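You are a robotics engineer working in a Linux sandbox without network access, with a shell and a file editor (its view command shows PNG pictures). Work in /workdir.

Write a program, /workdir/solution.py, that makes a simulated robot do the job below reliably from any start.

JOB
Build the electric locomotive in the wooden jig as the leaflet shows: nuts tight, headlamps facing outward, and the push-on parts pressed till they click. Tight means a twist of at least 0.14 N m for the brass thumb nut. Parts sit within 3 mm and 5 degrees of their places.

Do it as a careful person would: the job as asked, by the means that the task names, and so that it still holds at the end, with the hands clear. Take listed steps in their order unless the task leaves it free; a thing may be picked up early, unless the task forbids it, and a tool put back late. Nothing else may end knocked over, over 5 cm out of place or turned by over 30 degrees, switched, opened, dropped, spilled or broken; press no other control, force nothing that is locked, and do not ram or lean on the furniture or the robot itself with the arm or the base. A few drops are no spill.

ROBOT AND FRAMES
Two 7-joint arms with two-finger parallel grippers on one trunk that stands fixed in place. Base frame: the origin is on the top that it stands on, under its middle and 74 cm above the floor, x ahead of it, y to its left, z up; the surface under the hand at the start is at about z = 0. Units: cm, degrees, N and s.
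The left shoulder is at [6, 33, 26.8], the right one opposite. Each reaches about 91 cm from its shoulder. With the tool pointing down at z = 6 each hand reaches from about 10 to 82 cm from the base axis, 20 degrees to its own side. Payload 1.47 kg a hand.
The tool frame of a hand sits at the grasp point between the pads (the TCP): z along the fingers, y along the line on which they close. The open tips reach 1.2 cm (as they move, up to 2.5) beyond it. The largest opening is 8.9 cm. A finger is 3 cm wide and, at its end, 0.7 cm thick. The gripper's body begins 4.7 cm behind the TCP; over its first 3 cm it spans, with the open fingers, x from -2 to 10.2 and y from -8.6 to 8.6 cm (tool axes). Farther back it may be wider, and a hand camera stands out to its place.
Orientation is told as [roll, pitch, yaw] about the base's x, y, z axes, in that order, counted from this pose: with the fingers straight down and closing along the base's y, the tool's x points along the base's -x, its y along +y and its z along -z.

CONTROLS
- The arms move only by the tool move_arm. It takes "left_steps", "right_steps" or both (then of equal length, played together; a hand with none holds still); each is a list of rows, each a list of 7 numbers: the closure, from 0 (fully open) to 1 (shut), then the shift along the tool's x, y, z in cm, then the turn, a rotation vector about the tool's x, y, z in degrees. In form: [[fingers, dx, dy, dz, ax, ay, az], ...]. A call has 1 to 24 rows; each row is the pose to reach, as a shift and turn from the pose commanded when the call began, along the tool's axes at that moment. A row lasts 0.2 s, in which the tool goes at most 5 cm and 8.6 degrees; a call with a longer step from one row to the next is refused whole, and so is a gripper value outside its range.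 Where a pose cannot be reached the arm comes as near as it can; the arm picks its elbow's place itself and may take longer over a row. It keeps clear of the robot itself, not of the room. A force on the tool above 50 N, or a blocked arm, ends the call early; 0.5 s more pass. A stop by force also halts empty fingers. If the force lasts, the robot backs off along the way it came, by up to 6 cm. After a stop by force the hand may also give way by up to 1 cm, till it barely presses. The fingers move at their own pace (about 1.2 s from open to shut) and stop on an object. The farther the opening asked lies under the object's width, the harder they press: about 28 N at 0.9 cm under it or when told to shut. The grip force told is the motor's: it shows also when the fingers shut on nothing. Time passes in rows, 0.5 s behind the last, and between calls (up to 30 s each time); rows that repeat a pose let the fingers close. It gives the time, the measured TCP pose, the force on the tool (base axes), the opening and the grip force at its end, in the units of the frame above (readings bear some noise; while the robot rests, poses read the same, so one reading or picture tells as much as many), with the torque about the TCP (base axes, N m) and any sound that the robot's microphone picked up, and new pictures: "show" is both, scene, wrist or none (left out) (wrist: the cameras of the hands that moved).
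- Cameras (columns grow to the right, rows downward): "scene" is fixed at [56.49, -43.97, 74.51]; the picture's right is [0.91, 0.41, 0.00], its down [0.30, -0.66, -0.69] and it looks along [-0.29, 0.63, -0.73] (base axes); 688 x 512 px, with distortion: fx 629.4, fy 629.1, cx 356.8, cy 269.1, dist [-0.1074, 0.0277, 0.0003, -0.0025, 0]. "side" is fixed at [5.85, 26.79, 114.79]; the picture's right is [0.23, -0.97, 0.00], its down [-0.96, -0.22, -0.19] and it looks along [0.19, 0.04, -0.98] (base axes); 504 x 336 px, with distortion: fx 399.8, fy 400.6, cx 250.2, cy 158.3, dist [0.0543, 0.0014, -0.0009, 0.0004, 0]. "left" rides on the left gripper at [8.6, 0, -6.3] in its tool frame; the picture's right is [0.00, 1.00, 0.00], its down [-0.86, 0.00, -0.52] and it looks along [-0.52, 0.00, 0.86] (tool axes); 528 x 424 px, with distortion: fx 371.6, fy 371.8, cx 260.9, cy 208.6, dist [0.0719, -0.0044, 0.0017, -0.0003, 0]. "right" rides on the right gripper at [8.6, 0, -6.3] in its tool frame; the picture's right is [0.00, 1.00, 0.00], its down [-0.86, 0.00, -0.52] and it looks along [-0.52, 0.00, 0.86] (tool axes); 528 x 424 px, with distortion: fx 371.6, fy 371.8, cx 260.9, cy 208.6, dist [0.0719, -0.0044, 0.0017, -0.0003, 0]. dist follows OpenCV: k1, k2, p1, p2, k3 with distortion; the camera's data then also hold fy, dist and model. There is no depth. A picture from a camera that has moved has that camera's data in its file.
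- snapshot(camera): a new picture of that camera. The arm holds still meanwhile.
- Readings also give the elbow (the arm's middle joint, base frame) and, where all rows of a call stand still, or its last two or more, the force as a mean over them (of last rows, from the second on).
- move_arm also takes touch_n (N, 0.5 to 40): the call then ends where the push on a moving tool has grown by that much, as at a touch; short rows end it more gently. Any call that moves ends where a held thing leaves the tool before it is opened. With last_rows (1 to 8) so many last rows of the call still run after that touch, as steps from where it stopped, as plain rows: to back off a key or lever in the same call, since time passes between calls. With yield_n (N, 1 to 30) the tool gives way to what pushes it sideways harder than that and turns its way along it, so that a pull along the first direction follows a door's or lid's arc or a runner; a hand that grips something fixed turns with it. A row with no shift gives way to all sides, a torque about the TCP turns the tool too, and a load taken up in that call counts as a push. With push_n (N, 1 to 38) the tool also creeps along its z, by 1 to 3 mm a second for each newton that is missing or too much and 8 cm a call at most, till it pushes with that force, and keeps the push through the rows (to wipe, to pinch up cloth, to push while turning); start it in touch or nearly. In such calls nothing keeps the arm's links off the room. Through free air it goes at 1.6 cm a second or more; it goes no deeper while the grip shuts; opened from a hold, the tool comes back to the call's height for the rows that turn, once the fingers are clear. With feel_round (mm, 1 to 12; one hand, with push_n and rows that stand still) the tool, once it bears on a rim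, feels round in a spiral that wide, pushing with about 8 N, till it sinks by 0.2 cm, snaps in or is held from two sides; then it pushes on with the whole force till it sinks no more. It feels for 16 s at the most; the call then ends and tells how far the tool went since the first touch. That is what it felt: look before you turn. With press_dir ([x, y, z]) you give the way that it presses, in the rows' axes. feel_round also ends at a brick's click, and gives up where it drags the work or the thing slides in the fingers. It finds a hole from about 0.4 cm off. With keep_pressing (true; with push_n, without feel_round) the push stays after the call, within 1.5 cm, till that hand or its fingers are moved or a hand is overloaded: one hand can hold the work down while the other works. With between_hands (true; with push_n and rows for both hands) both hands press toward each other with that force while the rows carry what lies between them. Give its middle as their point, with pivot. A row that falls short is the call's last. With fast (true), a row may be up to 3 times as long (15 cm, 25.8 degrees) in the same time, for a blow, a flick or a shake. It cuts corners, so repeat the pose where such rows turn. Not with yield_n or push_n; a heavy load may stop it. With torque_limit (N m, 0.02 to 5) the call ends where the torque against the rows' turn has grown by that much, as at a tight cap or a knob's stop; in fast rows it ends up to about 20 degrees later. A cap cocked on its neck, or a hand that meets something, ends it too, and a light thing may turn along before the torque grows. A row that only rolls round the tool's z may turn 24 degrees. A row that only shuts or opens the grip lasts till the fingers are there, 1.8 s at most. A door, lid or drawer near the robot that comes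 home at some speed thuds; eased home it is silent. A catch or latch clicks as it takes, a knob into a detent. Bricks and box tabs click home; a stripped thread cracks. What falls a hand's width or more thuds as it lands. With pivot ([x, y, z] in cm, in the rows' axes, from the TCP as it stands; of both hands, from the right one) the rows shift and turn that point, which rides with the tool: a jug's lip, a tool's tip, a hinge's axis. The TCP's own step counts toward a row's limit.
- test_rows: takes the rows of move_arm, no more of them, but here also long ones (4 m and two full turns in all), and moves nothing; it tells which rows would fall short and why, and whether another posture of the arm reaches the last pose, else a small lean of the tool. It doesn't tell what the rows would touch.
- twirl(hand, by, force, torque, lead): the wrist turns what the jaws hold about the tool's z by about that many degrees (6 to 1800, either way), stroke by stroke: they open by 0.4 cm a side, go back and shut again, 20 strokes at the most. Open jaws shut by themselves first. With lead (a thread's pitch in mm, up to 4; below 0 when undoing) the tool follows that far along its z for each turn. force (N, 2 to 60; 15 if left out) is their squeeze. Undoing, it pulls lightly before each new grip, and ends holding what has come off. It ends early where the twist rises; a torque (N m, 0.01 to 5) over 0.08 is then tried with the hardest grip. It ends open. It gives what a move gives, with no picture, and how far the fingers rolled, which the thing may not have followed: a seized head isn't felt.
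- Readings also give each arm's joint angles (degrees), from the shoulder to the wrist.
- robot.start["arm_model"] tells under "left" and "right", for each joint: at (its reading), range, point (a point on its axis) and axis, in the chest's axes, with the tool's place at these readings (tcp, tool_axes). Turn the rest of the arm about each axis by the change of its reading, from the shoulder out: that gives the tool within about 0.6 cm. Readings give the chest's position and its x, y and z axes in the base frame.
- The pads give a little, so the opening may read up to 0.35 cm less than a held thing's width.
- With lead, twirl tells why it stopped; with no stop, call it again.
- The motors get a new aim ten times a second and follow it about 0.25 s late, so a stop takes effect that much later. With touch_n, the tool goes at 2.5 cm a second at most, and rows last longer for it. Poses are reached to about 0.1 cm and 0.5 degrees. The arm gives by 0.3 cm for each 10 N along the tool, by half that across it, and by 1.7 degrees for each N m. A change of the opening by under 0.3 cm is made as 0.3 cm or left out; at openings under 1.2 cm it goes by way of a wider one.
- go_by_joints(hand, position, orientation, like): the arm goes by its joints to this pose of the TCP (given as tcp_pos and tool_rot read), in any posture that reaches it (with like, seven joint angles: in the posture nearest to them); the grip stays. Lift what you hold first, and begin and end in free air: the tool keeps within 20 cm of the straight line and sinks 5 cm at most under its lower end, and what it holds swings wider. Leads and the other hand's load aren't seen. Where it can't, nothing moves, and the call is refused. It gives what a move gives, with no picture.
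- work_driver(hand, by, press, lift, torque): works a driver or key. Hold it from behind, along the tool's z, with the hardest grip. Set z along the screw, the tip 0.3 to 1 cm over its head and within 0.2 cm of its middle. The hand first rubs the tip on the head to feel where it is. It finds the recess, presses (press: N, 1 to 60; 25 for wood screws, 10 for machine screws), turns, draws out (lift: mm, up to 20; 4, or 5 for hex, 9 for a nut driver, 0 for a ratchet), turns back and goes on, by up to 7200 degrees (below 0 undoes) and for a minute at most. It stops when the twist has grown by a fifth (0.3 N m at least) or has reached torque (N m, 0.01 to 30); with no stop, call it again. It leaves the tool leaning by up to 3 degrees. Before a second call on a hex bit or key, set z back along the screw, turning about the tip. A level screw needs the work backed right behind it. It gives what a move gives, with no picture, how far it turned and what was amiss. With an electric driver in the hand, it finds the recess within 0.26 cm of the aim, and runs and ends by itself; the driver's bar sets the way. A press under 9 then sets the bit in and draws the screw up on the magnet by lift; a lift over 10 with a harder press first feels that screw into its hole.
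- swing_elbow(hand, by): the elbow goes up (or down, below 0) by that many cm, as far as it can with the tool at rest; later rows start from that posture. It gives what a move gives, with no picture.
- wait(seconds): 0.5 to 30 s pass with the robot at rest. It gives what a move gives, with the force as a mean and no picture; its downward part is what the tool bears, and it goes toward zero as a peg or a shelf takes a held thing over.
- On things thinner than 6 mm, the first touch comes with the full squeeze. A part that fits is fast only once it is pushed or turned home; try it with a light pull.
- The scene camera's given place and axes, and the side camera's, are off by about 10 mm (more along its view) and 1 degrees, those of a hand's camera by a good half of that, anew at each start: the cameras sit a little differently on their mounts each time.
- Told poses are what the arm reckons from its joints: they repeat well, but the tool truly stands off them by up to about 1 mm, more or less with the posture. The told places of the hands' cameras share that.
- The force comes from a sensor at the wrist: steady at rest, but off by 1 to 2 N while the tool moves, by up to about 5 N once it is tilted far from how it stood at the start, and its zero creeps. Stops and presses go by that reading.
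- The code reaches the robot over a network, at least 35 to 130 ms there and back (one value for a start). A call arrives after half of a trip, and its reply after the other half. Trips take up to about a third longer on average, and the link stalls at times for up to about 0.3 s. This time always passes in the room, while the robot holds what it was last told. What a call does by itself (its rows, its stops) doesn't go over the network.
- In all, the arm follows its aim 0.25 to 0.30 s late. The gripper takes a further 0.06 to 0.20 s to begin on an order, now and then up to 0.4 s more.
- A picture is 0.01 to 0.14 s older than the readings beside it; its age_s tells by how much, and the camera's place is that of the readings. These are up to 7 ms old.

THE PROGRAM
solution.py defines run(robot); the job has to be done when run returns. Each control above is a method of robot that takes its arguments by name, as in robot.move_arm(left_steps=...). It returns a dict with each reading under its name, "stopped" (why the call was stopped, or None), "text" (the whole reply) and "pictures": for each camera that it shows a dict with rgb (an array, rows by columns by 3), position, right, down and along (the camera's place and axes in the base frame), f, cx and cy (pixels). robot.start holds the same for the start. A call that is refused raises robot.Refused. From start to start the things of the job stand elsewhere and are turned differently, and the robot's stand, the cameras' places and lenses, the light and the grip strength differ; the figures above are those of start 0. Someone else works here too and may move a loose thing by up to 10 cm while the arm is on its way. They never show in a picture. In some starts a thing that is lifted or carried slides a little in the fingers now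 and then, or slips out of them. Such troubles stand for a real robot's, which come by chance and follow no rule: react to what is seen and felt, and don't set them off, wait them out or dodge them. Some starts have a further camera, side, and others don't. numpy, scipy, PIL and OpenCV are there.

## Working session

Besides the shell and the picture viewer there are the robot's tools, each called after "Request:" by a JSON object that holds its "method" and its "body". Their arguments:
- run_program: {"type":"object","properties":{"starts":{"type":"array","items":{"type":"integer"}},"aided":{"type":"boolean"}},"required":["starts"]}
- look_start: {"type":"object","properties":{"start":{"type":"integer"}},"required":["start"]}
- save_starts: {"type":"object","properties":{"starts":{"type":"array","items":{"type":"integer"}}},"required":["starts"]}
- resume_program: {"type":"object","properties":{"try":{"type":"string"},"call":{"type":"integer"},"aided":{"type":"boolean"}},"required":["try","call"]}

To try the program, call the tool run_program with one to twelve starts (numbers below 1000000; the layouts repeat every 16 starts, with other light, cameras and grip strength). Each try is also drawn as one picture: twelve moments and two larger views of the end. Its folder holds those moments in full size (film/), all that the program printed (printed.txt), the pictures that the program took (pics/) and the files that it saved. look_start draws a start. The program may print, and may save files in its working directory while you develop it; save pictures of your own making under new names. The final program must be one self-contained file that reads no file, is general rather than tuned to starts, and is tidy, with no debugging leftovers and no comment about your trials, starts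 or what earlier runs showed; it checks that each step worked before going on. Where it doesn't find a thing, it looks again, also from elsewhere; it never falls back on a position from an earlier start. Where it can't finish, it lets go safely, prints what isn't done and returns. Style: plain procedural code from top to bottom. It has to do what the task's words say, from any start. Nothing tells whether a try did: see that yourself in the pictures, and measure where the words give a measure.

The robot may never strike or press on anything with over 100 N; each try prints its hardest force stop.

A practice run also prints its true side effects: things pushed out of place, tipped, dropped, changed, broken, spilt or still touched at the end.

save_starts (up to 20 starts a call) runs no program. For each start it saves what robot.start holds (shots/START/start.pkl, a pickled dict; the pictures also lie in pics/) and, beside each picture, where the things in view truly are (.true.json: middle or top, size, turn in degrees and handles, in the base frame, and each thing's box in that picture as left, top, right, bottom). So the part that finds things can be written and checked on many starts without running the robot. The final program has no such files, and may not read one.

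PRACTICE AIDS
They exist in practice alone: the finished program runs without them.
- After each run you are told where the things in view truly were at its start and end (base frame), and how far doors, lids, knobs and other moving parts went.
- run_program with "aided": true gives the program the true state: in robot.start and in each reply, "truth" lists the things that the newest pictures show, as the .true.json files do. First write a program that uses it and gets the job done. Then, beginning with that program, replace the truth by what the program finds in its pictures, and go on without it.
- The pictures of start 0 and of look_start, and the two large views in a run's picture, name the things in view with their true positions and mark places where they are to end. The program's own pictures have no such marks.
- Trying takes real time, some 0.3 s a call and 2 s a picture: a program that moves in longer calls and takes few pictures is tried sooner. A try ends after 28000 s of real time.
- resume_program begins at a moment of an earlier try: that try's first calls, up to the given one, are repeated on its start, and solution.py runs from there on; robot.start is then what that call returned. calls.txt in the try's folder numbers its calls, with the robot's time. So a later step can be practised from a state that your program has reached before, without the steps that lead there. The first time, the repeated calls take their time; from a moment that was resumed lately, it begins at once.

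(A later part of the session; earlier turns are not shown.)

```bash
cd /workdir && cat src/d_fit.py src/e_arm.py
```

```text
# ---------------------------------------------------------------- fitting models to pictures

def told_pose(picture):
    T = pose(picture["position"])
    T[:3, :3] = Rotation.from_matrix(np.array([picture[k] for k in ("right", "down", "along")]).T).as_matrix()
    return T


def make_view(hand, picture, opening):
    return dict(hand=hand, rgb=np.ascontiguousarray(picture["rgb"], np.uint8), opening=opening,
                tool=told_pose(picture) @ inv(state["told mount"][hand]),
                focal=np.array([picture["f"], picture.get("fy", picture["f"])]),
                centre=np.array([picture["cx"], picture["cy"]]), dist=np.array(picture.get("dist", np.zeros(5)), float))


def focal(view):
    return view["focal"] * state["zoom"][view["hand"]]


def camera(view):
    return view["tool"] @ state["mount"][view["hand"]]


def project(view, points):
    """Pixels of points in the base frame; those behind or far beside the camera land outside the picture."""
    q = apply(inv(camera(view)), points)
    x, y = (np.clip(q[..., k] / np.maximum(q[..., 2], 1e-3), -1.5, 1.5) for k in (0, 1))
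    k1, k2, p1, p2, k3 = view["dist"]
    r = x * x + y * y
    stretch = 1 + r * (k1 + r * (k2 + r * k3))
    u = x * stretch + 2 * p1 * x * y + p2 * (r + 2 * x * x)
    v = y * stretch + 2 * p2 * x * y + p1 * (r + 2 * y * y)
    return np.stack([u, v], -1) * focal(view) + view["centre"]


def ground(view, pixels, height=0.0):
    """Where the rays through pixels meet a level plane."""
    lens = np.eye(3)
    lens[[0, 1], [0, 1]], lens[:2, 2] = focal(view), view["centre"]
    xy = cv2.undistortPoints(np.array(pixels, float).reshape(-1, 1, 2), lens, view["dist"]).reshape(-1, 2)
    C = camera(view)
    rays = np.c_[xy, np.ones(len(xy))] @ C[:3, :3].T
    return C[:3, 3] + rays * ((height - C[2, 3]) / np.minimum(rays[:, 2:], -1e-3))


def inside(view, pixels, margin=2):
    return ((pixels > margin) & (pixels < np.array(view["rgb"].shape[1::-1]) - 1 - margin)).all(-1)


def sample(image, pixels):
    grid = pixels.astype(np.float32).reshape(-1, pixels.shape[-2], 2)
    found = cv2.remap(image, grid, None, cv2.INTER_LINEAR, borderMode=cv2.BORDER_REPLICATE)
    return found.reshape(pixels.shape[:-1] + image.shape[2:])


def tip_depth(opening):
    """How far the fingertips reach beyond the TCP."""
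    return np.sqrt(5.5 ** 2 - (opening / 2 - 0.9) ** 2) - 3.0


def finger_poses(view):
    shift = (0, view["opening"] / 2, tip_depth(view["opening"]))
    return [view["tool"] @ flat(0, 0, 0, yaw) @ pose(shift) for yaw in (0, 180)]


def in_sight(view, points, blockers):
    """Which points in the base frame lie in the picture, behind neither the fingers nor other things."""
    eye = camera(view)[:3, 3]
    pixels = project(view, points)
    seen = inside(view, pixels, 4)
    if "screened" in view:
        seen[seen] = view["screened"][tuple(pixels[seen, ::-1].astype(int).T)] == 0
    for kind, T in list(blockers) + [("finger", F) for F in finger_poses(view)]:
        back = inv(T)
        seen[seen] = ~hidden(MODELS[kind], apply(back, points[seen]), apply(back, eye))
    return seen


def thinned(chosen, most):
    return chosen[np.linspace(0, len(chosen) - 1, most).astype(int)] if len(chosen) > most else chosen


def visible_edges(view, model, T, blockers=(), most=900):
    eye = apply(inv(T), camera(view)[:3, 3])
    ray = unit(eye - model["edge"])
    a, b = (model["side_a"] * ray).sum(1), (model["side_b"] * ray).sum(1)
    facing = np.where(model["sharp"], (a > 0) | (b > 0), a * b < 0) & (np.abs((model["along"] * ray).sum(1)) < 0.96)
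    chosen = thinned(np.flatnonzero(facing), most)
    chosen = chosen[in_sight(view, apply(T, model["edge"][chosen]), blockers)]
    return chosen[~hidden(model, model["edge"][chosen], eye, model["owner"][chosen])]


def contrast(view):
    """The picture as brightness and two strengthened colour differences."""
    if "contrast" not in view:
        mix = np.array([[0.4, 0.45, 0.15], [1.3, -1.3, 0], [0, 0.9, -0.9]], np.float32)
        image = cv2.transform(view["rgb"].astype(np.float32), mix)
        image[..., 1:] = cv2.GaussianBlur(image[..., 1:], (0, 0), 0.7)
        view["contrast"] = image
    return view["contrast"]


def edge_offsets(view, points, along, reach):
    """Searches across edges: the distance in pixels to the likeliest step, its strength and the way across."""
    pixels = project(view, points)
    tangent = unit(project(view, points + 0.02 * along) - pixels)
    across = np.c_[-tangent[:, 1], tangent[:, 0]]
    steps = np.arange(-reach - 1.5, reach + 1.6, 0.5)
    line = pixels[:, None] + steps[:, None] * across[:, None]
    profile = sum(sample(contrast(view), line + side * tangent[:, None]) for side in (-1.2, 0, 1.2)) / 3
    slope = norm(profile[:, 3:] - profile[:, :-3], axis=2)
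    before, peak, after = slope[:, :-2], slope[:, 1:-1], slope[:, 2:]
    spot = steps[2:-3] + 0.25 + 0.25 * (after - before) / np.maximum(2 * peak - before - after, 1e-3)
    strength = peak / (profile[:, 2:-3, 0] + 45)
    merit = np.where((peak >= before) & (peak > after), np.minimum(strength, 0.2) * np.exp(-(spot / reach) ** 2), 0)
    best = np.arange(len(points)), merit.argmax(1)
    found = merit[best] > 0
    return np.where(found, spot[best], reach), strength[best] * found, across


def pixel_rates(view, points, across, frame):
    """Pixels that points move across their edges for each cm and degree that they move in the axes of a frame."""
    C = camera(view)
    q = apply(inv(C), points)
    n = across * focal(view) / q[:, 2:]
    rate = np.c_[n, -(n * q[:, :2]).sum(1) / q[:, 2]] @ C[:3, :3].T @ frame[:3, :3]
    return np.c_[rate, np.radians(np.cross(apply(inv(frame), points), rate))]


def trust(strength):
    return np.clip((strength - 0.03) / 0.07, 0, 1)


def solve_robustly(rates, offsets, weights, reach, stiffness, away):
    """The step that fits most edges, held by a spring towards where the estimate began."""
    step = np.zeros(rates.shape[1])
    for scale in (reach, reach / 2, reach / 3, reach / 4):
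        w = weights / (1 + ((offsets - rates @ step) / max(scale, 0.35)) ** 2) ** 2
        information = rates.T @ (rates * w[:, None]) + stiffness
        step = np.linalg.solve(information, rates.T @ (w * offsets) - stiffness @ away)
    return step


def refine(solids, views, spread, reaches, blockers=(), most=900, axes=np.eye(4)):
    """Fits the edges of pairs of kind and pose to views, moving all of them as one.

    spread is how far they may shift and turn along the given axes, reaches how many pixels each round searches.
    Returns the change of pose and the share of the visible edges that the pictures show.
    """
    frame, change, away = axes.copy(), np.eye(4), np.zeros(6)
    frame[:3, 3] = np.mean([middle(kind, T) for kind, T in solids], 0)
    stiffness = np.diag(np.array(spread, float) ** -2)
    for turn, reach in enumerate(reaches):
        moved = [(kind, change @ T) for kind, T in solids]
        if turn in (0, len(reaches) - 2):
            chosen = [(view, k, visible_edges(view, MODELS[kind], T, moved[:k] + moved[k + 1:] + list(blockers), most))
                      for view in views for k, (kind, T) in enumerate(moved)]
        rows = []
        for view, k, i in chosen:
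            model, T = MODELS[moved[k][0]], moved[k][1]
            if len(i) > 5:
                points = apply(T, model["edge"][i])
                offsets, strength, across = edge_offsets(view, points, model["along"][i] @ T[:3, :3].T, reach)
                rows.append(np.c_[pixel_rates(view, points, across, frame), offsets, trust(strength),
                                  model["length"][i] / model["length"][i].mean()])
        if not rows:
            return change, 0.0
        rates, offsets, trusted, lengths = (np.vstack(rows)[:, k] for k in (slice(6), 6, 7, 8))
        step = solve_robustly(rates, offsets, trusted * lengths, reach, stiffness, away)
        away += step
        change = frame @ pose(step[:3], step[3:]) @ inv(frame) @ change
    leeway = 0.7 + 0.02 * norm(rates[:, :3], axis=1)
    return change, np.average(trusted * np.exp(-((offsets - rates @ step) / leeway) ** 2), weights=lengths)


def calibrate(views, things, reaches):
    """Fits the cameras' mounts and focal lengths, together with the things' poses, to those things and the fingers."""
    count = 14 + 6 * (len(things) + len(views))
    spread = np.r_[np.tile([0.6, 0.6, 1.2, 0.6, 0.6, 0.6, 0.006], 2), np.tile([2, 2, 0.03, 0.05, 0.05, 10], len(things)),
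                   np.tile([0.04, 0.04, 0.04, 0.06, 0.06, 0.06], len(views))]
    away = np.zeros(count)
    away[:14] = np.ravel([np.r_[gap(state["told mount"][h], state["mount"][h]), state["zoom"][h] - 1] for h in HANDS])
    for reach in reaches:
        rates, facts = [], []
        for v, view in enumerate(views, len(things)):
            seen = [(t, thing["kind"], thing["pose"]) for t, thing in enumerate(things)]
            for t, kind, T in seen + [(None, "finger", F) for F in finger_poses(view)]:
                model = MODELS[kind]
                i = visible_edges(view, model, T, most=1500 if kind == "jig" else 400)
                if len(i) < 10:
                    continue
                points = apply(T, model["edge"][i])
                offsets, strength, across = edge_offsets(view, points, model["along"][i] @ T[:3, :3].T, reach)
                block, first = np.zeros((len(i), count), np.float32), 7 * HANDS.index(view["hand"])
                block[:, first:first + 6] = -pixel_rates(view, points, across, camera(view))
                block[:, first + 6] = ((project(view, points) - view["centre"]) * across).sum(1)
                if t is not None:
                    block[:, 14 + 6 * t:20 + 6 * t] = pixel_rates(view, points, across, pose(T[:3, 3]))
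                    block[:, 14 + 6 * v:20 + 6 * v] = -pixel_rates(view, points, across, view["tool"])
                rates.append(block)
                facts.append(np.c_[offsets, trust(strength) * (0.1 if t is None else 1)])
        step = solve_robustly(np.vstack(rates), *np.vstack(facts).T, reach, np.diag(spread ** -2), away)
        away += step
        for hand, change in zip(HANDS, step[:14].reshape(2, 7)):
            state["mount"][hand] = state["mount"][hand] @ pose(change[:3], change[3:6])
            state["zoom"][hand] += change[6]
        changes = [pose(change[:3], change[3:]) for change in step[14:].reshape(-1, 6)]
        for thing, change in zip(things, changes):
            here = pose(thing["pose"][:3, 3])
            thing["pose"] = here @ change @ inv(here) @ thing["pose"]
        for view, change in zip(views, changes[len(things):]):
            view["tool"] = view["tool"] @ change


# ---------------------------------------------------------------- the arms

WIDEST = 8.89
STRAIGHT = (34, 0)  # the angles at which the elbow and the wrist are straight


class Trouble(Exception):
    """A step did not go as planned."""


class Refusal(Trouble):
    """The robot would not make a move."""


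def command(name, **arguments):
    try:
        reply = getattr(state["robot"], name)(**arguments)
    except state["robot"].Refused as refusal:
        raise Refusal(f"{name} was refused: {refusal}")
    if "left_tcp_pos" in reply:
        state["reading"] = reply
    state["clicks"] += "snap" in str(reply.get("heard"))
    if state["held"] and "left the tool" in str(reply.get("stopped")):
        raise Trouble(f"the {state['held']['thing']['kind']} slipped out of the fingers")
    return reply


def reading(hand, name):
    return np.array(state["reading"][f"{hand}_{name}"], float)


def hand_pose(hand):
    T = pose(reading(hand, "tcp_pos"))
    T[:3, :3] = Rotation.from_euler("xyz", reading(hand, "tool_rot"), degrees=True).as_matrix() @ DOWN
    return T


def side_of(hand):
    return 1 if hand == "left" else -1


def other(hand):
    return HANDS[hand == "left"]


def shoulder(hand):
    return np.add(state["arms"][hand]["point"][0], state["chest"])


def forward(hand, angles):
    """For rows of joint angles: the tool's poses, and a point and the axis of each joint."""
    arm = state["arms"][hand]
    turns = np.radians(np.atleast_2d(angles) - arm["at"])[..., None, None]
    T, points, axes = pose(state["chest"]), [], []
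    for joint, (point, axis) in enumerate(zip(np.array(arm["point"]), unit(np.array(arm["axis"])))):
        K = np.cross(np.eye(3), axis)
        step = np.tile(np.eye(4), (len(turns), 1, 1))
        step[:, :3, :3] += np.sin(turns[:, joint]) * K + (1 - np.cos(turns[:, joint])) * (K @ K)
        step[:, :3, 3] = point - step[:, :3, :3] @ point
        T = T @ step
        points.append(T[:, :3, :3] @ point + T[:, :3, 3])
        axes.append(T[:, :3, :3] @ axis)
    grasp = pose(arm["tcp"])
    grasp[:3, :3] = np.transpose(arm["tool_axes"])
    return T @ grasp, np.stack(points, 1), np.stack(axes, 1)


def inverse(hand, poses, near=None, margin=5):
    """Joint angles with the elbow up for tool poses, and the strain of each posture (infinite if out of reach)."""
    poses = np.reshape(poses, (-1, 4, 4))
    low, high = np.transpose(state["arms"][hand]["range"])
    low[[3, 5]] = STRAIGHT
    wrist = poses[:, :3, 3] - 25 * poses[:, :3, 2] - shoulder(hand)
    bearing, radius = np.degrees(np.arctan2(wrist[:, 1], wrist[:, 0])), norm(wrist[:, :2], axis=1)
    q = np.zeros((len(poses), 7))
    q[:, 0] = -side_of(hand) * bearing
    q[:, 1] = np.interp(radius, [20, 45, 70], [-50, 0, 55])
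    q[:, 3] = np.interp(radius, [20, 45, 70], [165, 125, 55])
    q[:, 5] = 180 - q[:, 1] - q[:, 3]
    q[:, 6] = side_of(hand) * wrap(yaw_of(poses) - bearing - 180)
    if near is not None:
        q[:] = near
    for _ in range(22):
        T, points, axes = forward(hand, q)
        twist = Rotation.from_matrix(poses[:, :3, :3] @ T[:, :3, :3].transpose(0, 2, 1)).as_rotvec()
        error = np.c_[poses[:, :3, 3] - T[:, :3, 3], 30 * twist]
        J = np.concatenate([np.cross(axes, T[:, None, :3, 3] - points), 30 * axes], 2)
        excess = np.radians(q - np.clip(q, low + 20, high - 20))
        spring = np.where(excess != 0, 0.3, 0.0)
        pull = spring * excess
        spring[:, 2] += 0.02
        pull[:, 2] += 0.02 * np.radians(q[:, 2])
        damped = J @ J.transpose(0, 2, 1) + (spring + 0.05)[:, :, None] * np.eye(7)
        step = np.degrees(np.linalg.solve(damped, J @ error[..., None] - pull[..., None])[..., 0])
        q = np.clip(q + step * np.minimum(1, 20 / (np.abs(step).max(1, keepdims=True) + 1e-9)), low + 3, high - 3)
    spare = np.minimum(q - low, high - q)
    strain = (np.clip(1 - spare / 35, 0, None) ** 2).sum(1) * 3 + (q[:, 2] / 40) ** 2 + (q[:, 4] / 90) ** 2
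    usual = (np.abs(q[:, 2]) < 50) | (near is not None)
    return q, np.where((norm(error, axis=1) < 0.1) & (spare.min(1) > margin) & usual, strain, np.inf)


def glide(hand, goal, step=4.5, hold=0, **options):
    """Moves the tool in a straight line; options go to move_arm."""
    way = gap(hand_pose(hand), goal)
    way[3:] *= norm(way[3:]) > 0.45
    count = int(max(1, np.ceil(norm(way[:3]) / step), np.ceil(norm(way[3:]) / 8)))
    if count + hold > 24:
        reply = glide(hand, hand_pose(hand) @ pose(way[:3] / 2, way[3:] / 2), step, **options)
        return reply if reply["stopped"] else glide(hand, goal, step, hold, **options)
    rows = [[state["closure"][hand], *(way * min(k / count, 1)).tolist()] for k in range(1, count + hold + 1)]
    return command("move_arm", **{hand + "_steps": rows}, **options)


def stand_still(hand, rows, **options):
    return command("move_arm", **{hand + "_steps": [[state["closure"][hand], 0, 0, 0, 0, 0, 0]] * rows}, **options)


def set_fingers(hand, opening):
    state["closure"][hand] = float(np.clip(1 - opening / WIDEST, 0, 1))
    stand_still(hand, 2)


def opening_of(hand):
    return float(reading(hand, "opening"))


def look(hand):
    command("wait", seconds=0.5)
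    return make_view(hand, command("snapshot", camera=hand)["pictures"][hand], opening_of(hand))
```

```bash
cd /workdir && cat src/f_room.py src/g_move.py src/h_map.py
```

```text
# ---------------------------------------------------------------- keeping clear

CELL = 0.25
CORNER = np.array([-36.0, -84.0])
GRID = CORNER + CELL * (np.stack(np.meshgrid(np.arange(512), np.arange(800), indexing="ij"), -1) + 0.5)
BALLS = np.array([7.2, 7.0, 8.2, 6.2, 6.2, 6.5, 6.5, 7.5, 6.5, 6.5, 6.5, 7.0, 5.0, 5.6, 3.5, 2.5, 3.0, 3.0])


def cells(points, size=CELL):
    i = np.floor((points[..., :2] - CORNER) / size).astype(np.int32)
    return tuple(np.clip(i[..., k], 0, int(GRID.shape[k] * CELL / size) - 1) for k in (0, 1))


def spread(heights, size, count):
    """A height map grown sideways and upward, cell by cell."""
    layers = [np.where(heights > 0, heights, -99).astype(np.float16)]
    for k in range(count):
        heights = cv2.dilate(heights, cv2.getStructuringElement(cv2.MORPH_CROSS if k % 2 else cv2.MORPH_RECT, (3, 3)))
        layers.append(np.where(heights > 0, heights + np.float32(k * size), -99).astype(np.float16))
    return np.stack(layers, -1)


def stamp(heights, kind, T):
    points = apply(T, np.vstack([MODELS[kind]["skin"], MODELS[kind]["edge"]]))
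    np.maximum.at(heights, cells(points), points[:, 2])


def on_the_table(*but):
    but += (state["held"]["thing"],) if state["held"] else ()
    return [thing for thing in state["things"] if not any(thing is left_out for left_out in but)]


def solids_of(things):
    return [(thing["kind"], thing["pose"]) for thing in things]


def obstacles(*but, planned=()):
    """The heights of all that stands on the table, finely for the hand and coarsely for the arm."""
    heights = state["clutter"].copy()
    for kind, T in solids_of(on_the_table(*but)) + list(planned):
        stamp(heights, kind, T)
    coarse = heights.reshape(len(heights) // 4, 4, -1, 4).max((1, 3))
    return spread(heights, CELL, 10), spread(coarse, 1.0, 14)


def fixed_room(points):
    """How far points stay from the walls, the leaflet and the post between the arms."""
    x, y, z = np.moveaxis(points, -1, 0)
    far, left = state["walls"]
    stand = MODELS["leaflet"]
    leaflet = (apply(inv(state["leaflet"]), points) @ stand["normals"].T - stand["levels"]).max(-1) - 0.5
    foot = np.maximum(np.hypot(np.clip(np.abs(x) - 2.5, 0, None), y) - 6.5, z - 11)
    return np.minimum.reduce([far - x, left - y, leaflet, np.hypot(x, y) - 2.5, foot])


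def room(layers, size, points):
    """How far points stay from all obstacles, as far as the layers tell."""
    cleared = (points[..., 2, None] > layers[cells(points, size)]).sum(-1)
    return np.minimum(np.maximum(cleared - 1, 0.1 * (cleared > 0)) * size, fixed_room(points).clip(0))


def lattice(xs, ys, zs):
    return np.stack(np.meshgrid(xs, ys, zs), -1).reshape(-1, 3)


def finger_points(opening):
    tip, half = tip_depth(opening), opening / 2
    one = np.vstack([lattice(np.linspace(-1.5, 1.5, 7), [half, half + 0.7], [tip]),
                     lattice([-1.5, 1.5], [half, half + 0.7], tip - np.arange(0.5, 4.1, 0.7)),
                     lattice([-0.9, -0.3, 0.3, 0.9], [half + 1.4], [tip - 1.1, tip - 2.5, tip - 4])])
    return np.vstack([one, one * [1, -1, 1]])


def body_points(opening):
    knuckle, depth = np.interp(opening, [0, WIDEST], [5.6, 8.6]), np.interp(opening, [0, WIDEST], [-4.2, -6.0])
    links = [(x, y, z) for x in (-1.3, 0, 1.3) for y, z in np.linspace((opening / 2 + 1.4, tip_depth(opening) - 4),
                                                                       (knuckle, depth), 5)]
    one = np.vstack([links, lattice([-2, 0, 2], np.linspace(0, 5.2, 5), [-4.5]),
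                     lattice([-3.6, 3.6], [0, 2.6, 5.2], [-11, -14]), lattice([-5.5, -3.1], [0, 1.3, 2.6], [-8.1, -11.6]),
                     lattice([4, 5.6, 7.2, 9, 10.8], [0, 1.3], [-6.2, -9.5])])
    return np.vstack([one, one * [1, -1, 1]])


def carried(poses, points):
    return np.einsum("nab,kb->nka", poses[:, :3, :3], points) + poses[:, None, :3, 3]


def balls(hand, angles):
    """The middles of balls of radius BALLS that cover an arm from its foot to the camera and the knuckles."""
    T, joints, axes = forward(hand, angles)
    top, upper, elbow, wrist = (joints[:, k] for k in (0, 2, 3, 4))
    links = [top - 18 * UP, top - 10 * UP, top, top + 8 * axes[:, 1], top - 8 * axes[:, 1], (top + upper) / 2, upper, elbow,
             (2 * elbow + wrist) / 3, (elbow + 2 * wrist) / 3, wrist]
    ends = carried(T, np.array([(0, 0, -24), (0, 0, -16), (0, 0, -9), (0, 0, -2), (9, 0, -8), (0, 6, -5), (0, -6, -5)]))
    return np.concatenate([np.stack(links, 1), ends], 1)


def arm_room(hand, angles, maps, other_angles):
    """How far the arm stays from the room, from itself and from the other arm."""
    own, beside = balls(hand, angles), balls(other(hand), other_angles)
    apart = norm(own[:, 5:, None] - beside, axis=-1) - BALLS[5:, None] - BALLS
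    folded = norm(own[:, 11:, None] - own[:, None, :3], axis=-1) - BALLS[11:, None] - BALLS[:3]
    around = np.minimum(room(maps[1], 1.0, own[:, 5:13]), own[:, 5:13, 2]) - BALLS[5:13]
    return np.minimum.reduce([apart.min((1, 2)) - 2, folded.min((1, 2)) - 1, around.min(1)])


def hand_room(poses, points, maps, floor):
    """How far points that ride with the tool stay from obstacles; 0 where they come lower than floor."""
    if len(poses) > 200:
        return np.concatenate([hand_room(some, points, maps, floor) for some in np.array_split(poses, 2)])
    points = carried(poses, points)
    return np.where(points[..., 2] > floor, room(maps[0], CELL, points), 0).min(1)


# ---------------------------------------------------------------- moving through free air

TALLEST_PART = extent("chassis")[2]


def load_points(hand):
    """Points on the fingers and on what they hold, in the tool's axes."""
    points, held = finger_points(opening_of(hand)), state["held"]
    if held and held["hand"] == hand:
        points = np.vstack([points, apply(held["grip"], thinned(MODELS[held["thing"]["kind"]]["skin"], 400))])
    return points


def sweep(stops):
    """Closely spaced joint angles on the way through the given ones."""
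    return np.vstack([np.linspace(a, b, 2 + int((np.abs(b - a) * [1, 1, 0.5, 0.7, 0.4, 0.4, 0.2]).max() / 1.2))
                      for a, b in zip(stops, stops[1:])])


def hand_gets_by(hand, stops, maps):
    """Whether hand and load keep their distance on the way by the joints, or as much of it as its two ends have."""
    poses = forward(hand, sweep(stops))[0]
    floor = TALLEST_PART + 0.2 if norm(poses[:, :2, 3] - poses[0, :2, 3], axis=1).max() > 14 else 1.0
    for points, wanted in ((load_points(hand), 1.5), (body_points(opening_of(hand)), 2.0)):
        gaps = hand_room(poses, points, maps, floor)
        if gaps.min() + 0.01 < np.clip(min(gaps[0], gaps[-1]), 0.25, wanted):
            return False
    return True


def at_height(T, height):
    return raised(T, max(0.0, height - T[2, 3]))


def around_shoulder(hand, bearing, radius, height):
    place = shoulder(hand)[:2] + radius * np.array([np.cos(np.radians(bearing)), np.sin(np.radians(bearing))])
    return tool((*place, height), bearing + 180)


def bearing_of(hand, T):
    x, y = T[:2, 3] - shoulder(hand)[:2]
    return np.degrees(np.arctan2(y, x))


def swung(hand, T, bearing):
    hub = flat(*shoulder(hand))
    return hub @ flat(0, 0, 0, bearing - bearing_of(hand, T)) @ inv(hub) @ T


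def detours(hand, *ends):
    """Stops between two poses: none, with the arm drawn in, or with its posture changed at one bearing."""
    bearings = [bearing_of(hand, T) for T in ends]
    drawn_in = [around_shoulder(hand, bearing, 35, max(T[2, 3], 12)) for bearing, T in zip(bearings, ends)]
    return [[], drawn_in] + [[swung(hand, T, bearing) for T in ends] for bearing in bearings + [-40 * side_of(hand)]]


def find_way(hand, goal, maps):
    """The lowest clear way to a pose: straight up, by the joints, straight down. None if there is none."""
    start, now, best = hand_pose(hand), reading(hand, "joint angles"), (-np.inf, None)
    for detour in range(5):
        for height in (0, 8, 10, 12, 14, 16, 19, 22, 26, 30, 36):
            stops = [at_height(start, height), at_height(goal, height)]
            stops[1:1] = detours(hand, *stops)[detour]
            angles, strain = inverse(hand, stops)
            (lifted, lowered), (up, down) = inverse(hand, [stops[0], goal], [now, angles[-1]])
            angles[0], strain[0] = (lifted, up) if height > start[2, 3] else (now, 0)
            if strain.sum() + down < np.inf and hand_gets_by(hand, angles, maps):
                gaps = arm_room(hand, sweep([now, *angles, lowered]), maps, reading(other(hand), "joint angles"))
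                if gaps.min() > max(best[0], min(gaps[0], 0) - 0.5):
                    best = gaps.min(), (stops, angles)
                if best[0] > min(gaps[0], gaps[-1], 2.5) - 0.6:
                    return best[1]
    return best[1]


def checked(hand, reply, goal):
    if reply["stopped"] or norm(gap(hand_pose(hand), goal) * [1, 1, 1, 0.2, 0.2, 0.2]) > 1.0:
        raise Trouble(f"the {hand} arm stopped on its way: {reply['stopped']}")


def jump(hand, goal, angles):
    turn = Rotation.from_matrix(goal[:3, :3] @ DOWN).as_euler("xyz", degrees=True)
    checked(hand, command("go_by_joints", hand=hand, position=goal[:3, 3].tolist(), orientation=turn.tolist(),
                          like=angles.tolist()), goal)


def follow(hand, before, after, goal):
    """Goes from one posture to another by the joints; where that is refused, in short straight pieces."""
    try:
        jump(hand, goal, after)
    except Refusal:
        for T in list(forward(hand, sweep([before, after])[6:-3:6])[0]) + [goal]:
            checked(hand, glide(hand, T), T)


def travel(hand, goal):
    way = find_way(hand, goal, obstacles())
    if way is None:
        raise Trouble(f"the {hand} arm has no clear way")
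    stops, angles = way
    if stops[0][2, 3] > hand_pose(hand)[2, 3] + 0.2:
        checked(hand, glide(hand, stops[0]), stops[0])
    for stop, before, after in zip(stops[1:], angles, angles[1:]):
        pieces = np.linspace(before, after, 2 + int(abs(after[0] - before[0]) / 55))
        for first, last, T in zip(pieces, pieces[1:], list(forward(hand, pieces)[0][1:-1]) + [stop]):
            follow(hand, first, last, T)
    if stops[-1][2, 3] > goal[2, 3] + 0.01:
        checked(hand, glide(hand, goal, step=3.0), goal)


def with_room(hand, poses):
    """Those of the poses at which the arm, the hand and its load keep well clear of everything."""
    poses, maps = np.array(poses), obstacles()
    angles, strain = inverse(hand, poses)
    clear = np.isfinite(strain) & (arm_room(hand, angles, maps, reading(other(hand), "joint angles")) > 0.1)
    points = np.vstack([load_points(hand), finger_points(WIDEST), body_points(WIDEST)])
    return poses[clear & (hand_room(poses, points, maps, 1.0) >= 1)]


def travel_to_any(hand, poses):
    """Goes to the first of some poses to which there is a way. Returns whether there was one."""
    for goal in with_room(hand, poses)[:5]:
        if find_way(hand, goal, obstacles()):
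            travel(hand, goal)
            return True
    return False


def parking(hand):
    bearing = np.interp(state["walls"][1], [56, 72], [15, 65]) if hand == "left" else -45
    return around_shoulder(hand, bearing, 27, 50)


def park(hand):
    if norm(hand_pose(hand)[:3, 3] - parking(hand)[:3, 3]) > 2:
        travel(hand, parking(hand))


def camera_at(hand, position, yaw, tilt):
    T = tool(position, yaw, tilt)
    T[:3, 3] -= T[:3, :3] @ state["mount"][hand][:3, 3]
    return T


def looking_at(hand, point, distance, yaw, tilt):
    along = (tool((0, 0, 0), yaw, tilt) @ state["mount"][hand])[:3, 2]
    return camera_at(hand, point - distance * along, yaw, tilt)


# ---------------------------------------------------------------- telling the table from what stands on it

def tints(view):
    """The picture as logarithms of brightness, yellowness and redness."""
    logs = np.log(cv2.GaussianBlur(view["rgb"].astype(np.float32), (0, 0), 0.7) + 4)
    return cv2.transform(logs, np.array([[0, 1, 0], [0, 1, -1], [1, -1.3, 0.3]], np.float32))


def learn_wood(views):
    """The commonest yellowish tint in one camera's pictures."""
    found = np.vstack([tints(view)[:280:4, ::4].reshape(-1, 3) for view in views])
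    found = found[(found[:, 1] > 0.24) & (found[:, 0] > 4.0)]
    middle = np.median(found, 0)
    for width in (3, 2, 1, 1, 1):
        middle = np.median(found[(np.abs(found - middle) < np.array([0.5, 0.06, 0.02]) * width).all(1)], 0)
    return middle


def silhouette(view, solids):
    """Which pixels the given pairs of kind and pose cover."""
    mask = np.zeros(view["rgb"].shape[:2], np.uint8)
    for kind, T in solids:
        corners = MODELS[kind]["corners"]
        pixels = np.rint(8 * project(view, apply(T, np.vstack(corners)))).astype(np.int32)
        for solid in np.split(pixels, np.cumsum([len(c) for c in corners])[:-1]):
            cv2.fillConvexPoly(mask, cv2.convexHull(solid), 1, shift=3)
    return mask


def finger_mask(view):
    return silhouette(view, [("finger", F) for F in finger_poses(view)])


def find_fingers(views):
    """Shifts a camera's mount until the fingers cover what stays dark in all its pictures."""
    hand = views[0]["hand"]
    brightest = np.max([view["rgb"][220:-10, :, 1] for view in views], 0)
    dark = cv2.threshold(brightest, 0, 1, cv2.THRESH_BINARY_INV + cv2.THRESH_OTSU)[1]

    def mismatch(shift):
        state["mount"][hand] = state["told mount"][hand] @ pose(shift)
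        return np.count_nonzero(finger_mask(views[0])[220:-10] != dark)
    options = dict(initial_simplex=np.vstack([np.zeros(3), 0.5 * np.eye(3)]), xatol=0.02, fatol=20)
    mismatch(minimize(mismatch, np.zeros(3), method="Nelder-Mead", options=options).x)


def colours(view):
    """Tints as differences from the table's, with its light and shade taken out; also marks the bare table."""
    if "colours" not in view:
        found = tints(view) - state["wood"][view["hand"]].astype(np.float32)
        light, yellow, red = cv2.split(found)
        glare = np.clip(view["rgb"][..., 0] - np.float32(215), 0, None) / 40
        alike = (yellow > -0.1 - 0.04 * glare) & (yellow < 0.17) & (red < 0.1) & (red > -0.045 - 0.06 * glare)
        alike &= cv2.morphologyEx(light, cv2.MORPH_GRADIENT, np.ones((5, 5), np.uint8)) < 0.3
        weight = (alike & (light > -0.9)).astype(np.float32)
        total, count = (cv2.GaussianBlur(cv2.resize(a, None, fx=0.25, fy=0.25, interpolation=cv2.INTER_AREA), (0, 0), 5)
                        for a in (weight * light, weight))
        found[..., 0] -= cv2.resize((total - 0.001) / (count + 0.01), light.shape[::-1])
        found[view["rgb"][..., 1] > 246, 1:] = np.nan
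        view["fingers"] = view["covered"] = cv2.dilate(finger_mask(view), np.ones((7, 7), np.uint8)) > 0
        bare = alike & (found[..., 0] > -0.45) & (found[..., 0] < 0.25) & ~view["fingers"]
        view["bare"] = cv2.medianBlur(bare.astype(np.uint8), 3) > 0
        view["colours"] = found
    return view["colours"]


def fits(found, limits):
    """Whether colours lie within a paint's limits. Glare has no tint and is judged by its brightness."""
    return ~((found < limits[..., 0::2]) | (found > limits[..., 1::2])).any(-1)


def lookup(view, points):
    """Which points a view shows, and their rows and columns."""
    pixels = project(view, points)
    column, row = (np.rint(pixels[..., k]).astype(np.int32).clip(0, view["rgb"].shape[1 - k] - 1) for k in (0, 1))
    return inside(view, pixels) & ~view["fingers"][row, column], (row, column)


def tally(views, points, mask="bare"):
    """In how many views each point is seen, and in how many of them it lies within a mask."""
    seen, within = np.zeros((2,) + points.shape[:-1], np.uint8)
    for view in views:
        colours(view)
        shown, pixels = lookup(view, points)
        shown &= norm(points - camera(view)[:3, 3], axis=-1) < 85
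        seen += shown
        within += shown & view[mask][pixels]
    return seen, within


FLOOR = np.dstack([GRID, np.zeros(GRID.shape[:2])])[::2, ::2]


def largest_patch(mask):
    mask = cv2.morphologyEx(mask.astype(np.uint8), cv2.MORPH_OPEN, np.ones((7, 7), np.uint8))
    labels = cv2.connectedComponents(mask)[1]
    return (labels == np.bincount(labels.ravel(), mask.ravel()).argmax()) & (mask > 0)


def find_walls(views):
    """How far ahead and to the left the table is known to reach."""
    top = largest_patch(tally(views, FLOOR)[1] > 0)
    return FLOOR[top.sum(1) > 24, 0, 0].max(initial=55) - 0.5, FLOOR[0, top.sum(0) > 24, 1].max(initial=50) - 0.5
```

```bash
cd /workdir && cat src/i_find.py src/j_survey.py
```

```text
# ---------------------------------------------------------------- finding the parts

KIT = dict(chassis=1, wheelset=2, motor=1, footplate=1, disc=2, nut=2, board=1, speaker=1, cab=1, bonnet=2,
           coupling=2, roof=1, pantograph=1, lamp=2)
ROUND = ("disc", "nut", "speaker")
ONE_WAY = ("bonnet", "coupling", "lamp")
UPRIGHT, ON_A_SIDE, ON_AN_END = [(0, 0, 0)], [(90, 0, 0), (-90, 0, 0)], [(0, 90, 0), (0, -90, 0)]
ON_THE_TABLE = (1, 1, 0.03, 0.1, 0.1, 15)


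def resting(kind, turn):
    """The pose of a part that is turned over and lies on the table with its middle at the origin."""
    T = pose(turn=turn)
    return flat(*-middle(kind, T)[:2], -apply(T, np.vstack(MODELS[kind]["corners"]))[:, 2].min()) @ T


def as_laid_out(kind):
    return UPRIGHT + ON_A_SIDE * (kind == "lamp")


@cache
def any_way_up(kind):
    """The turns at which a part can come to rest after a fall, each with its middle as low as it gets."""
    model, found = MODELS[kind], list(as_laid_out(kind))
    corners = np.vstack(model["corners"]) - np.average(model["skin"], 0, model["area"])
    for turn in ON_A_SIDE + ON_AN_END + [(180, 0, 0)]:
        def tipped(lean):
            return Rotation.from_rotvec([*lean, 0], degrees=True) * Rotation.from_rotvec(turn, degrees=True)
        lean = minimize(lambda lean: -tipped(lean).apply(corners)[:, 2].min(), (0, 0), method="Nelder-Mead",
                        options=dict(initial_simplex=[(0, 0), (3, 0), (0, 3)], xatol=0.1)).x
        ups = likenesses(kind, np.eye(4))[:, :3, :3] @ tipped(lean).as_matrix()[2]
        if all(norm((ups - pose(turn=known)[2, :3]) * [kind != "wheelset", 1, kind != "wheelset"], axis=1).min() > 0.3
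               for known in found):
            found.append(tuple(tipped(lean).as_rotvec(degrees=True)))
    return found


def likenesses(kind, T):
    """All poses in which a part looks as it does in the given one."""
    period = 15 if kind in ROUND else 360 if kind in ONE_WAY else 180
    return np.array([T @ flat(0, 0, 0, yaw) for yaw in range(0, 360, period)])


def placements(places, yaws, rest):
    poses = np.repeat([[flat(0, 0, 0, yaw) @ rest for yaw in yaws]], len(places), 0)
    poses[:, :, :2, 3] += np.array(places)[:, None, :2]
    return poses.reshape(-1, 4, 4)


def likeness(kind, poses, views, most):
    """For each pose: the share of a part's surface that shows its paint, less the share that shows the bare table."""
    model = MODELS[kind]
    area = np.cumsum(model["area"] * (model["facing"] @ poses[0][2, :3] > -0.5))
    i = np.searchsorted(area, (np.arange(most) + 0.5) / most * area[-1])
    points = carried(poses, model["skin"][i])
    total, weight, possible = 0, 1e-9, 0
    for view in views:
        found = colours(view)
        rays = unit(np.einsum("na,nab->nb", camera(view)[:3, 3] - points.mean(1), poses[:, :3, :3]))
        facing = np.clip(rays @ model["facing"][i].T, 0, None)
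        shown, pixels = lookup(view, points)
        shown &= ~view["covered"][pixels]
        total += (facing * shown * (fits(found[pixels], model["limits"][i]) * 1.0 - view["bare"][pixels])).sum(1)
        weight += (facing * shown).sum(1)
        possible += facing.sum(1)
    return total / (0.75 * weight + 0.25 * possible)


def climb(kind, T, views, steps, most):
    """Shifts and turns a part on the table, in ever smaller steps, to where the colours agree best."""
    for step in steps:
        turn = np.degrees(2 * step / extent(kind).max())
        for _ in range(5):
            here = middle(kind, T) * [1, 1, 0]
            places = here + apply(flat(0, 0, 0, yaw_of(T)), lattice([0, -step, step], [0, -step, step], [0]))
            poses = placements(places, [0] if kind in ROUND else [0, -turn, turn], pose(-here) @ T)
            merits = likeness(kind, poses, views, most)
            T = poses[merits.argmax()]
            if merits.argmax() == 0:
                break
    return T, merits.max()


def pixels_per_cm(view, point):
    return focal(view)[0] / norm(point - camera(view)[:3, 3])


def standing_free(kind, T, views):
    """The share of a band round a part's outline that shows the table or other known things."""
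    free = []
    for view in views:
        scale = pixels_per_cm(view, T[:3, 3])
        distance = cv2.distanceTransform(1 - silhouette(view, [(kind, T)]), cv2.DIST_L2, 3)
        free += [(view["bare"] | view["covered"])[(distance > 3.5 + 0.1 * scale) & (distance < 4.5 + 0.5 * scale)]]
    return np.concatenate(free + [[0]]).mean()


def judged(kind, T, views):
    """A guess, fitted to the edges and given a merit."""
    scale = max(pixels_per_cm(view, T[:3, 3]) for view in views)
    change, match = refine([(kind, T)], views, ON_THE_TABLE, 1.2 + scale * np.array([0.2, 0.1, 0.04, 0.03]), most=350)
    T = change @ T
    colour = max(0, likeness(kind, T[None], views, 300)[0])
    usual = 1.0 if T[2, 2] > 0.9 or kind == "lamp" else 0.85
    return dict(kind=kind, pose=T, merit=usual * match * colour * (0.3 + 0.7 * standing_free(kind, T, views)))


def best_views(views, points):
    """The three views that show most of some points, from near and from above."""
    merits = []
    for view in views:
        colours(view)
        shown, pixels = lookup(view, points)
        ray = camera(view)[:3, 3] - points.mean(0)
        merits.append(np.mean(shown & ~view["covered"][pixels]) ** 2 * ray[2] / norm(ray) ** 2)
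    return [views[k] for k in np.argsort(merits)[:-4:-1] if merits[k] > 0.45 * max(merits)]


def cover(views, solids):
    """Marks the pixels that known things account for."""
    for view in views:
        colours(view)
        shown = [(kind, T) for kind, T in solids if inside(view, project(view, apply(T, MODELS[kind]["edge"]))).any()]
        view["covered"] = view["fingers"] | (cv2.dilate(silhouette(view, shown), np.ones((7, 7), np.uint8)) > 0)


def patches(views, where):
    """Groups of cells at which something stands that no known thing accounts for."""
    points = np.c_[GRID[where], np.full(where.sum(), 0.9)]
    seen, bare = tally(views, points)
    solid = np.zeros(where.shape, np.uint8)
    solid[where] = (bare == 0) & (seen > tally(views, points, "covered")[1])
    solid = cv2.morphologyEx(solid, cv2.MORPH_OPEN, np.ones((2, 2), np.uint8), anchor=(0, 0))
    count, labels = cv2.connectedComponents(cv2.dilate(solid, np.ones((3, 3), np.uint8)))
    cells_, labels = GRID[solid > 0], labels[solid > 0]
    return [np.insert(cells_[labels == k], 2, 0.9, 1) for k in range(1, count) if (labels == k).sum() * CELL ** 2 > 0.6]


def likely_poses(kind, rest, places, views):
    """The few ways in which a part at rest near some places would agree best with the colours there."""
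    upright, length = rest[2, 2] > 0.9, extent(kind).max()
    period = 360 if kind in ONE_WAY or not upright else 1 if kind in ROUND else 180
    yaws = np.arange(0, period, 7.5 if length > 8 else 15)
    poses = placements(places, yaws, rest)
    merits = likeness(kind, poses, views, 50).reshape(len(places), -1)
    best = merits.max(0)
    peaks = (best >= np.roll(best, 1)) & (best >= np.roll(best, -1)) & (best > max(0.2, best.max() - 0.25))
    chosen = []
    for k in np.argsort(-best):
        if peaks[k] and all(abs(wrap(yaws[k] - yaws[j], period)) > 35 for j in chosen):
            chosen.append(k)
    steps = np.array([2, 1, 0.5]) * (0.12 + 0.02 * length)
    return [climb(kind, poses[merits[:, k].argmax() * len(yaws) + k], views, steps, int(80 + 16 * length))
            for k in chosen[:4]]


def guesses(patch, views, kinds, turns):
    """What a patch could be: each kind of part that suits its size and colours, in its likeliest poses."""
    views, found = best_views(views, patch), []
    centre, sides, _ = cv2.minAreaRect(np.float32(patch[:, :2]))
    places = np.vstack([centre, thinned(patch[:, :2], 10), (thinned(patch[:, :2], 9) + centre) / 2])
    for kind in kinds if views else []:
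        for turn in turns(kind):
            rest = resting(kind, turn)
            size = np.abs(rest[:3, :3]) @ extent(kind)
            room_for_it = 2.2 * np.prod(size[:2] + 0.5 * size[2] + 1)
            if max(sides) + CELL > 0.55 * size[:2].max() and len(patch) * CELL ** 2 < room_for_it:
                found += [(kind, T, colour * (0.3 + 0.7 * standing_free(kind, T, views)))
                          for T, colour in likely_poses(kind, rest, places, views) if colour > 0.35]
    return [judged(kind, T, views) for kind, T, merit in found if merit > max(0.3, 0.7 * max(f[2] for f in found))]


def overlap(a, b):
    reach = min(extent(a["kind"]).min(), extent(b["kind"]).min()) / 4
    return any(depths(MODELS[p["kind"]], apply(inv(p["pose"]) @ q["pose"], thinned(MODELS[q["kind"]]["skin"], 200))).min() < -0.2
               or norm(middle(p["kind"], p["pose"]) - middle(q["kind"], q["pose"])) < 4 * reach for p, q in ((a, b), (b, a)))


def missing():
    return [kind for kind, count in KIT.items() if sum(thing["kind"] == kind for thing in state["things"]) < count]


def surroundings(*but):
    return solids_of(on_the_table(*but)) + [("leaflet", state["leaflet"])]


def recognise(views, where, turns):
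    """Adds the missing parts that the views show to the known things, the plainest first."""
    tried = {}
    for floor in (0.3, 0.2, 0.12):
        cover(views, surroundings())
        found = []
        for patch in patches(views, where) if missing() else []:
            key = (len(patch), *patch.mean(0).round(1))
            if key not in tried:
                tried[key] = guesses(patch, views, missing(), turns)
            found += tried[key]
        for guess in sorted(found, key=lambda guess: -guess["merit"]):
            if guess["merit"] > floor and guess["kind"] in missing() and not any(overlap(guess, t) for t in state["things"]):
                state["things"].append(guess)


def find_jig(views):
    """Finds the jig by the tint of its wood. None if it is not in sight."""
    for view in views:
        view["beech"] = fits(colours(view), np.array(PAINTS["beech"]))
    seen, beech = tally(views, FLOOR + 1.2 * UP, "beech")
    share = cv2.blur(np.float32(beech / np.maximum(seen, 1)), (5, 5))
    patch = FLOOR[largest_patch((share > 0.5) & (FLOOR[..., 0] > 8))]
    if len(patch) < 100:
        return None
    views = best_views(views, patch)
    poses = placements(np.vstack([patch.mean(0), thinned(patch, 60)]), range(0, 180, 6), np.eye(4))
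    T = climb("jig", poses[likeness("jig", poses, views, 100).argmax()], views, (1, 0.5, 0.25), 400)[0]
    change, match = refine([("jig", T)], views, ON_THE_TABLE, (6, 4, 2.5, 1.5))
    return dict(kind="jig", pose=change @ T, seat=np.eye(4)) if match > 0.15 else None


def find_leaflet(views, far, left):
    """Finds the stand by its paper, then fits its foot to where the bare table ends."""
    poses = placements(lattice(far - np.array([19, 21, 23]), np.arange(-60, left - 19, 2.0), [0]), [0], np.eye(4))
    T = poses[likeness("leaflet", poses, views, 200).argmax()]
    bare = tally(views, FLOOR)[1] > 0
    band = lattice(np.arange(-3.25, 12, 0.5), np.arange(-24.25, 24.5, 0.5), [0])
    outside = np.where((band[:, 0] < -0.3) | (np.abs(band[:, 1]) > 21.3), 1, -1)
    for step in (2, 1, 1, 0.5, 0.5, 0.25):
        poses = np.array([T @ flat(x, y, 0, 2 * turn) for x, y, turn in lattice(*[(0, -step, step)] * 3)])
        T = poses[((bare[cells(carried(poses, band), 2 * CELL)] - 0.5) @ outside).argmax()]
    return T


# ---------------------------------------------------------------- looking the table over

# Where the cameras go, 42 cm up: x, y, yaw and tilt. Those of the second round need to know where the walls are.
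LOOKOUTS = dict(left=[(33, 33, 180, 5), (34, 4, 140, 8), (50, 4, 150, 30), (52, 34, 180, 30), (33, 36, 70, 10)],
                right=[(33, -33, 180, 5), (30, -8, 210, 8), (50, -4, 210, 30), (52, -34, 180, 30), (42, -54, 150, 22)])
FAR_LOOKOUTS = [(46, 56, 215, 25), (22, 66, 245, 15), (50, 76, 225, 30), (20, 86, 255, 28)]


def tour(hand, lookouts, shift):
    """Pictures from those of the lookouts, moved by a shift, that the arm can get to."""
    park(other(hand))
    set_fingers(hand, WIDEST)
    views = []
    for x, y, yaw, tilt in lookouts:
        goal = camera_at(hand, (x - shift, y + shift, 42), yaw + 3 * shift, tilt)
        if find_way(hand, goal, obstacles()):
            travel(hand, goal)
            views.append(look(hand))
    return views


def whole_tour(shift):
    return tour("right", LOOKOUTS["right"], shift) + tour("left", LOOKOUTS["left"] + FAR_LOOKOUTS, shift)


def work_area():
    reach = np.min([norm(GRID - shoulder(hand)[:2], axis=-1) for hand in HANDS], 0)
    return (GRID < state["walls"]).all(-1) & (GRID[..., 0] > -8) & (norm(GRID, axis=-1) > 5.5) & (reach > 7) & (reach < 84)


def map_clutter(views, where):
    """Enters the heights of whatever the views show there that is no known thing."""
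    cover(views, surroundings())
    heights = np.zeros(where.shape, np.float32)
    for patch in patches(views, where & (fixed_room(np.insert(GRID, 2, 0.9, -1)) > 0)):
        if len(patch) * CELL ** 2 > 1.5:
            levels = np.arange(1.0, TALLEST_PART)
            solid = np.cumprod(tally(views, patch[:, None] * [1, 1, 0] + levels[:, None] * UP)[1] == 0, axis=1)
            heights[cells(patch)] = solid.sum(1) + 1
    seen = np.zeros(where.shape, bool)
    seen[where] = tally(views, np.insert(GRID[where], 2, 0, 1))[0] > 0
    state["clutter"] = np.where(seen, heights, state["clutter"])


def first_survey():
    """Finds the walls, the leaflet, the jig and the parts, and calibrates the cameras on them."""
    for hand in HANDS:
        T = around_shoulder(hand, 0, 33, 33)
        jump(hand, T, inverse(hand, T)[0][0])
    views = []
    for hand in HANDS[::-1]:
        own = tour(hand, LOOKOUTS[hand], 0)
        find_fingers(own)
        state["wood"][hand] = learn_wood(own)
        views += own
    calibrate(views, [], (4, 3, 2, 1.5))
    state["walls"] = find_walls(views)
    views += tour("left", FAR_LOOKOUTS, 0)
    state["walls"] = find_walls(views)
    jig = find_jig(views) or find_jig(views + whole_tour(6))
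    if not jig:
        raise Trouble("the jig is not in sight")
    calibrate(views, [jig], (5, 3, 2))
    state.update(things=[jig], leaflet=find_leaflet(views, *state["walls"]), clutter=np.float32(6) * work_area())
    recognise(views, work_area(), as_laid_out)
    calibrate(views, state["things"], (4, 3, 2, 1.5))
    map_clutter(views, work_area())


def loose(kind=None):
    return [thing for thing in on_the_table() if "seat" not in thing and kind in (None, thing["kind"])]


def forget(thing):
    state["things"] = [known for known in state["things"] if known is not thing]


def update_map(views, where):
    """Forgets the parts that have left their places, finds the missing ones and enters the rest as clutter."""
    for thing in loose():
        if where[cells(thing["pose"][:3, 3])]:
            cover(views, surroundings(thing))
            shown = best_views(views, apply(thing["pose"], thinned(MODELS[thing["kind"]]["skin"], 60)))
            if shown and likeness(thing["kind"], thing["pose"][None], shown, 200)[0] < -0.1:
                forget(thing)
    recognise(views, where, any_way_up)
    map_clutter(views, where)


def search(place, twist=0):
    """Looks round a place from three sides."""
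    hand = min(HANDS, key=lambda hand: norm(place[:2] - shoulder(hand)[:2]))
    park(other(hand))
    set_fingers(hand, WIDEST)
    views = []
    for turn in bearing_of(hand, pose(place)) + twist + np.array([180, 250, 110]):
        if travel_to_any(hand, [looking_at(hand, place * [1, 1, 0], distance, turn, tilt)
                                for tilt in (15, 30, 0, -15) for distance in (36, 42)]):
            views.append(look(hand))
    if views:
        update_map(views, work_area() & (norm(GRID - place[:2], axis=-1) < 18))
```

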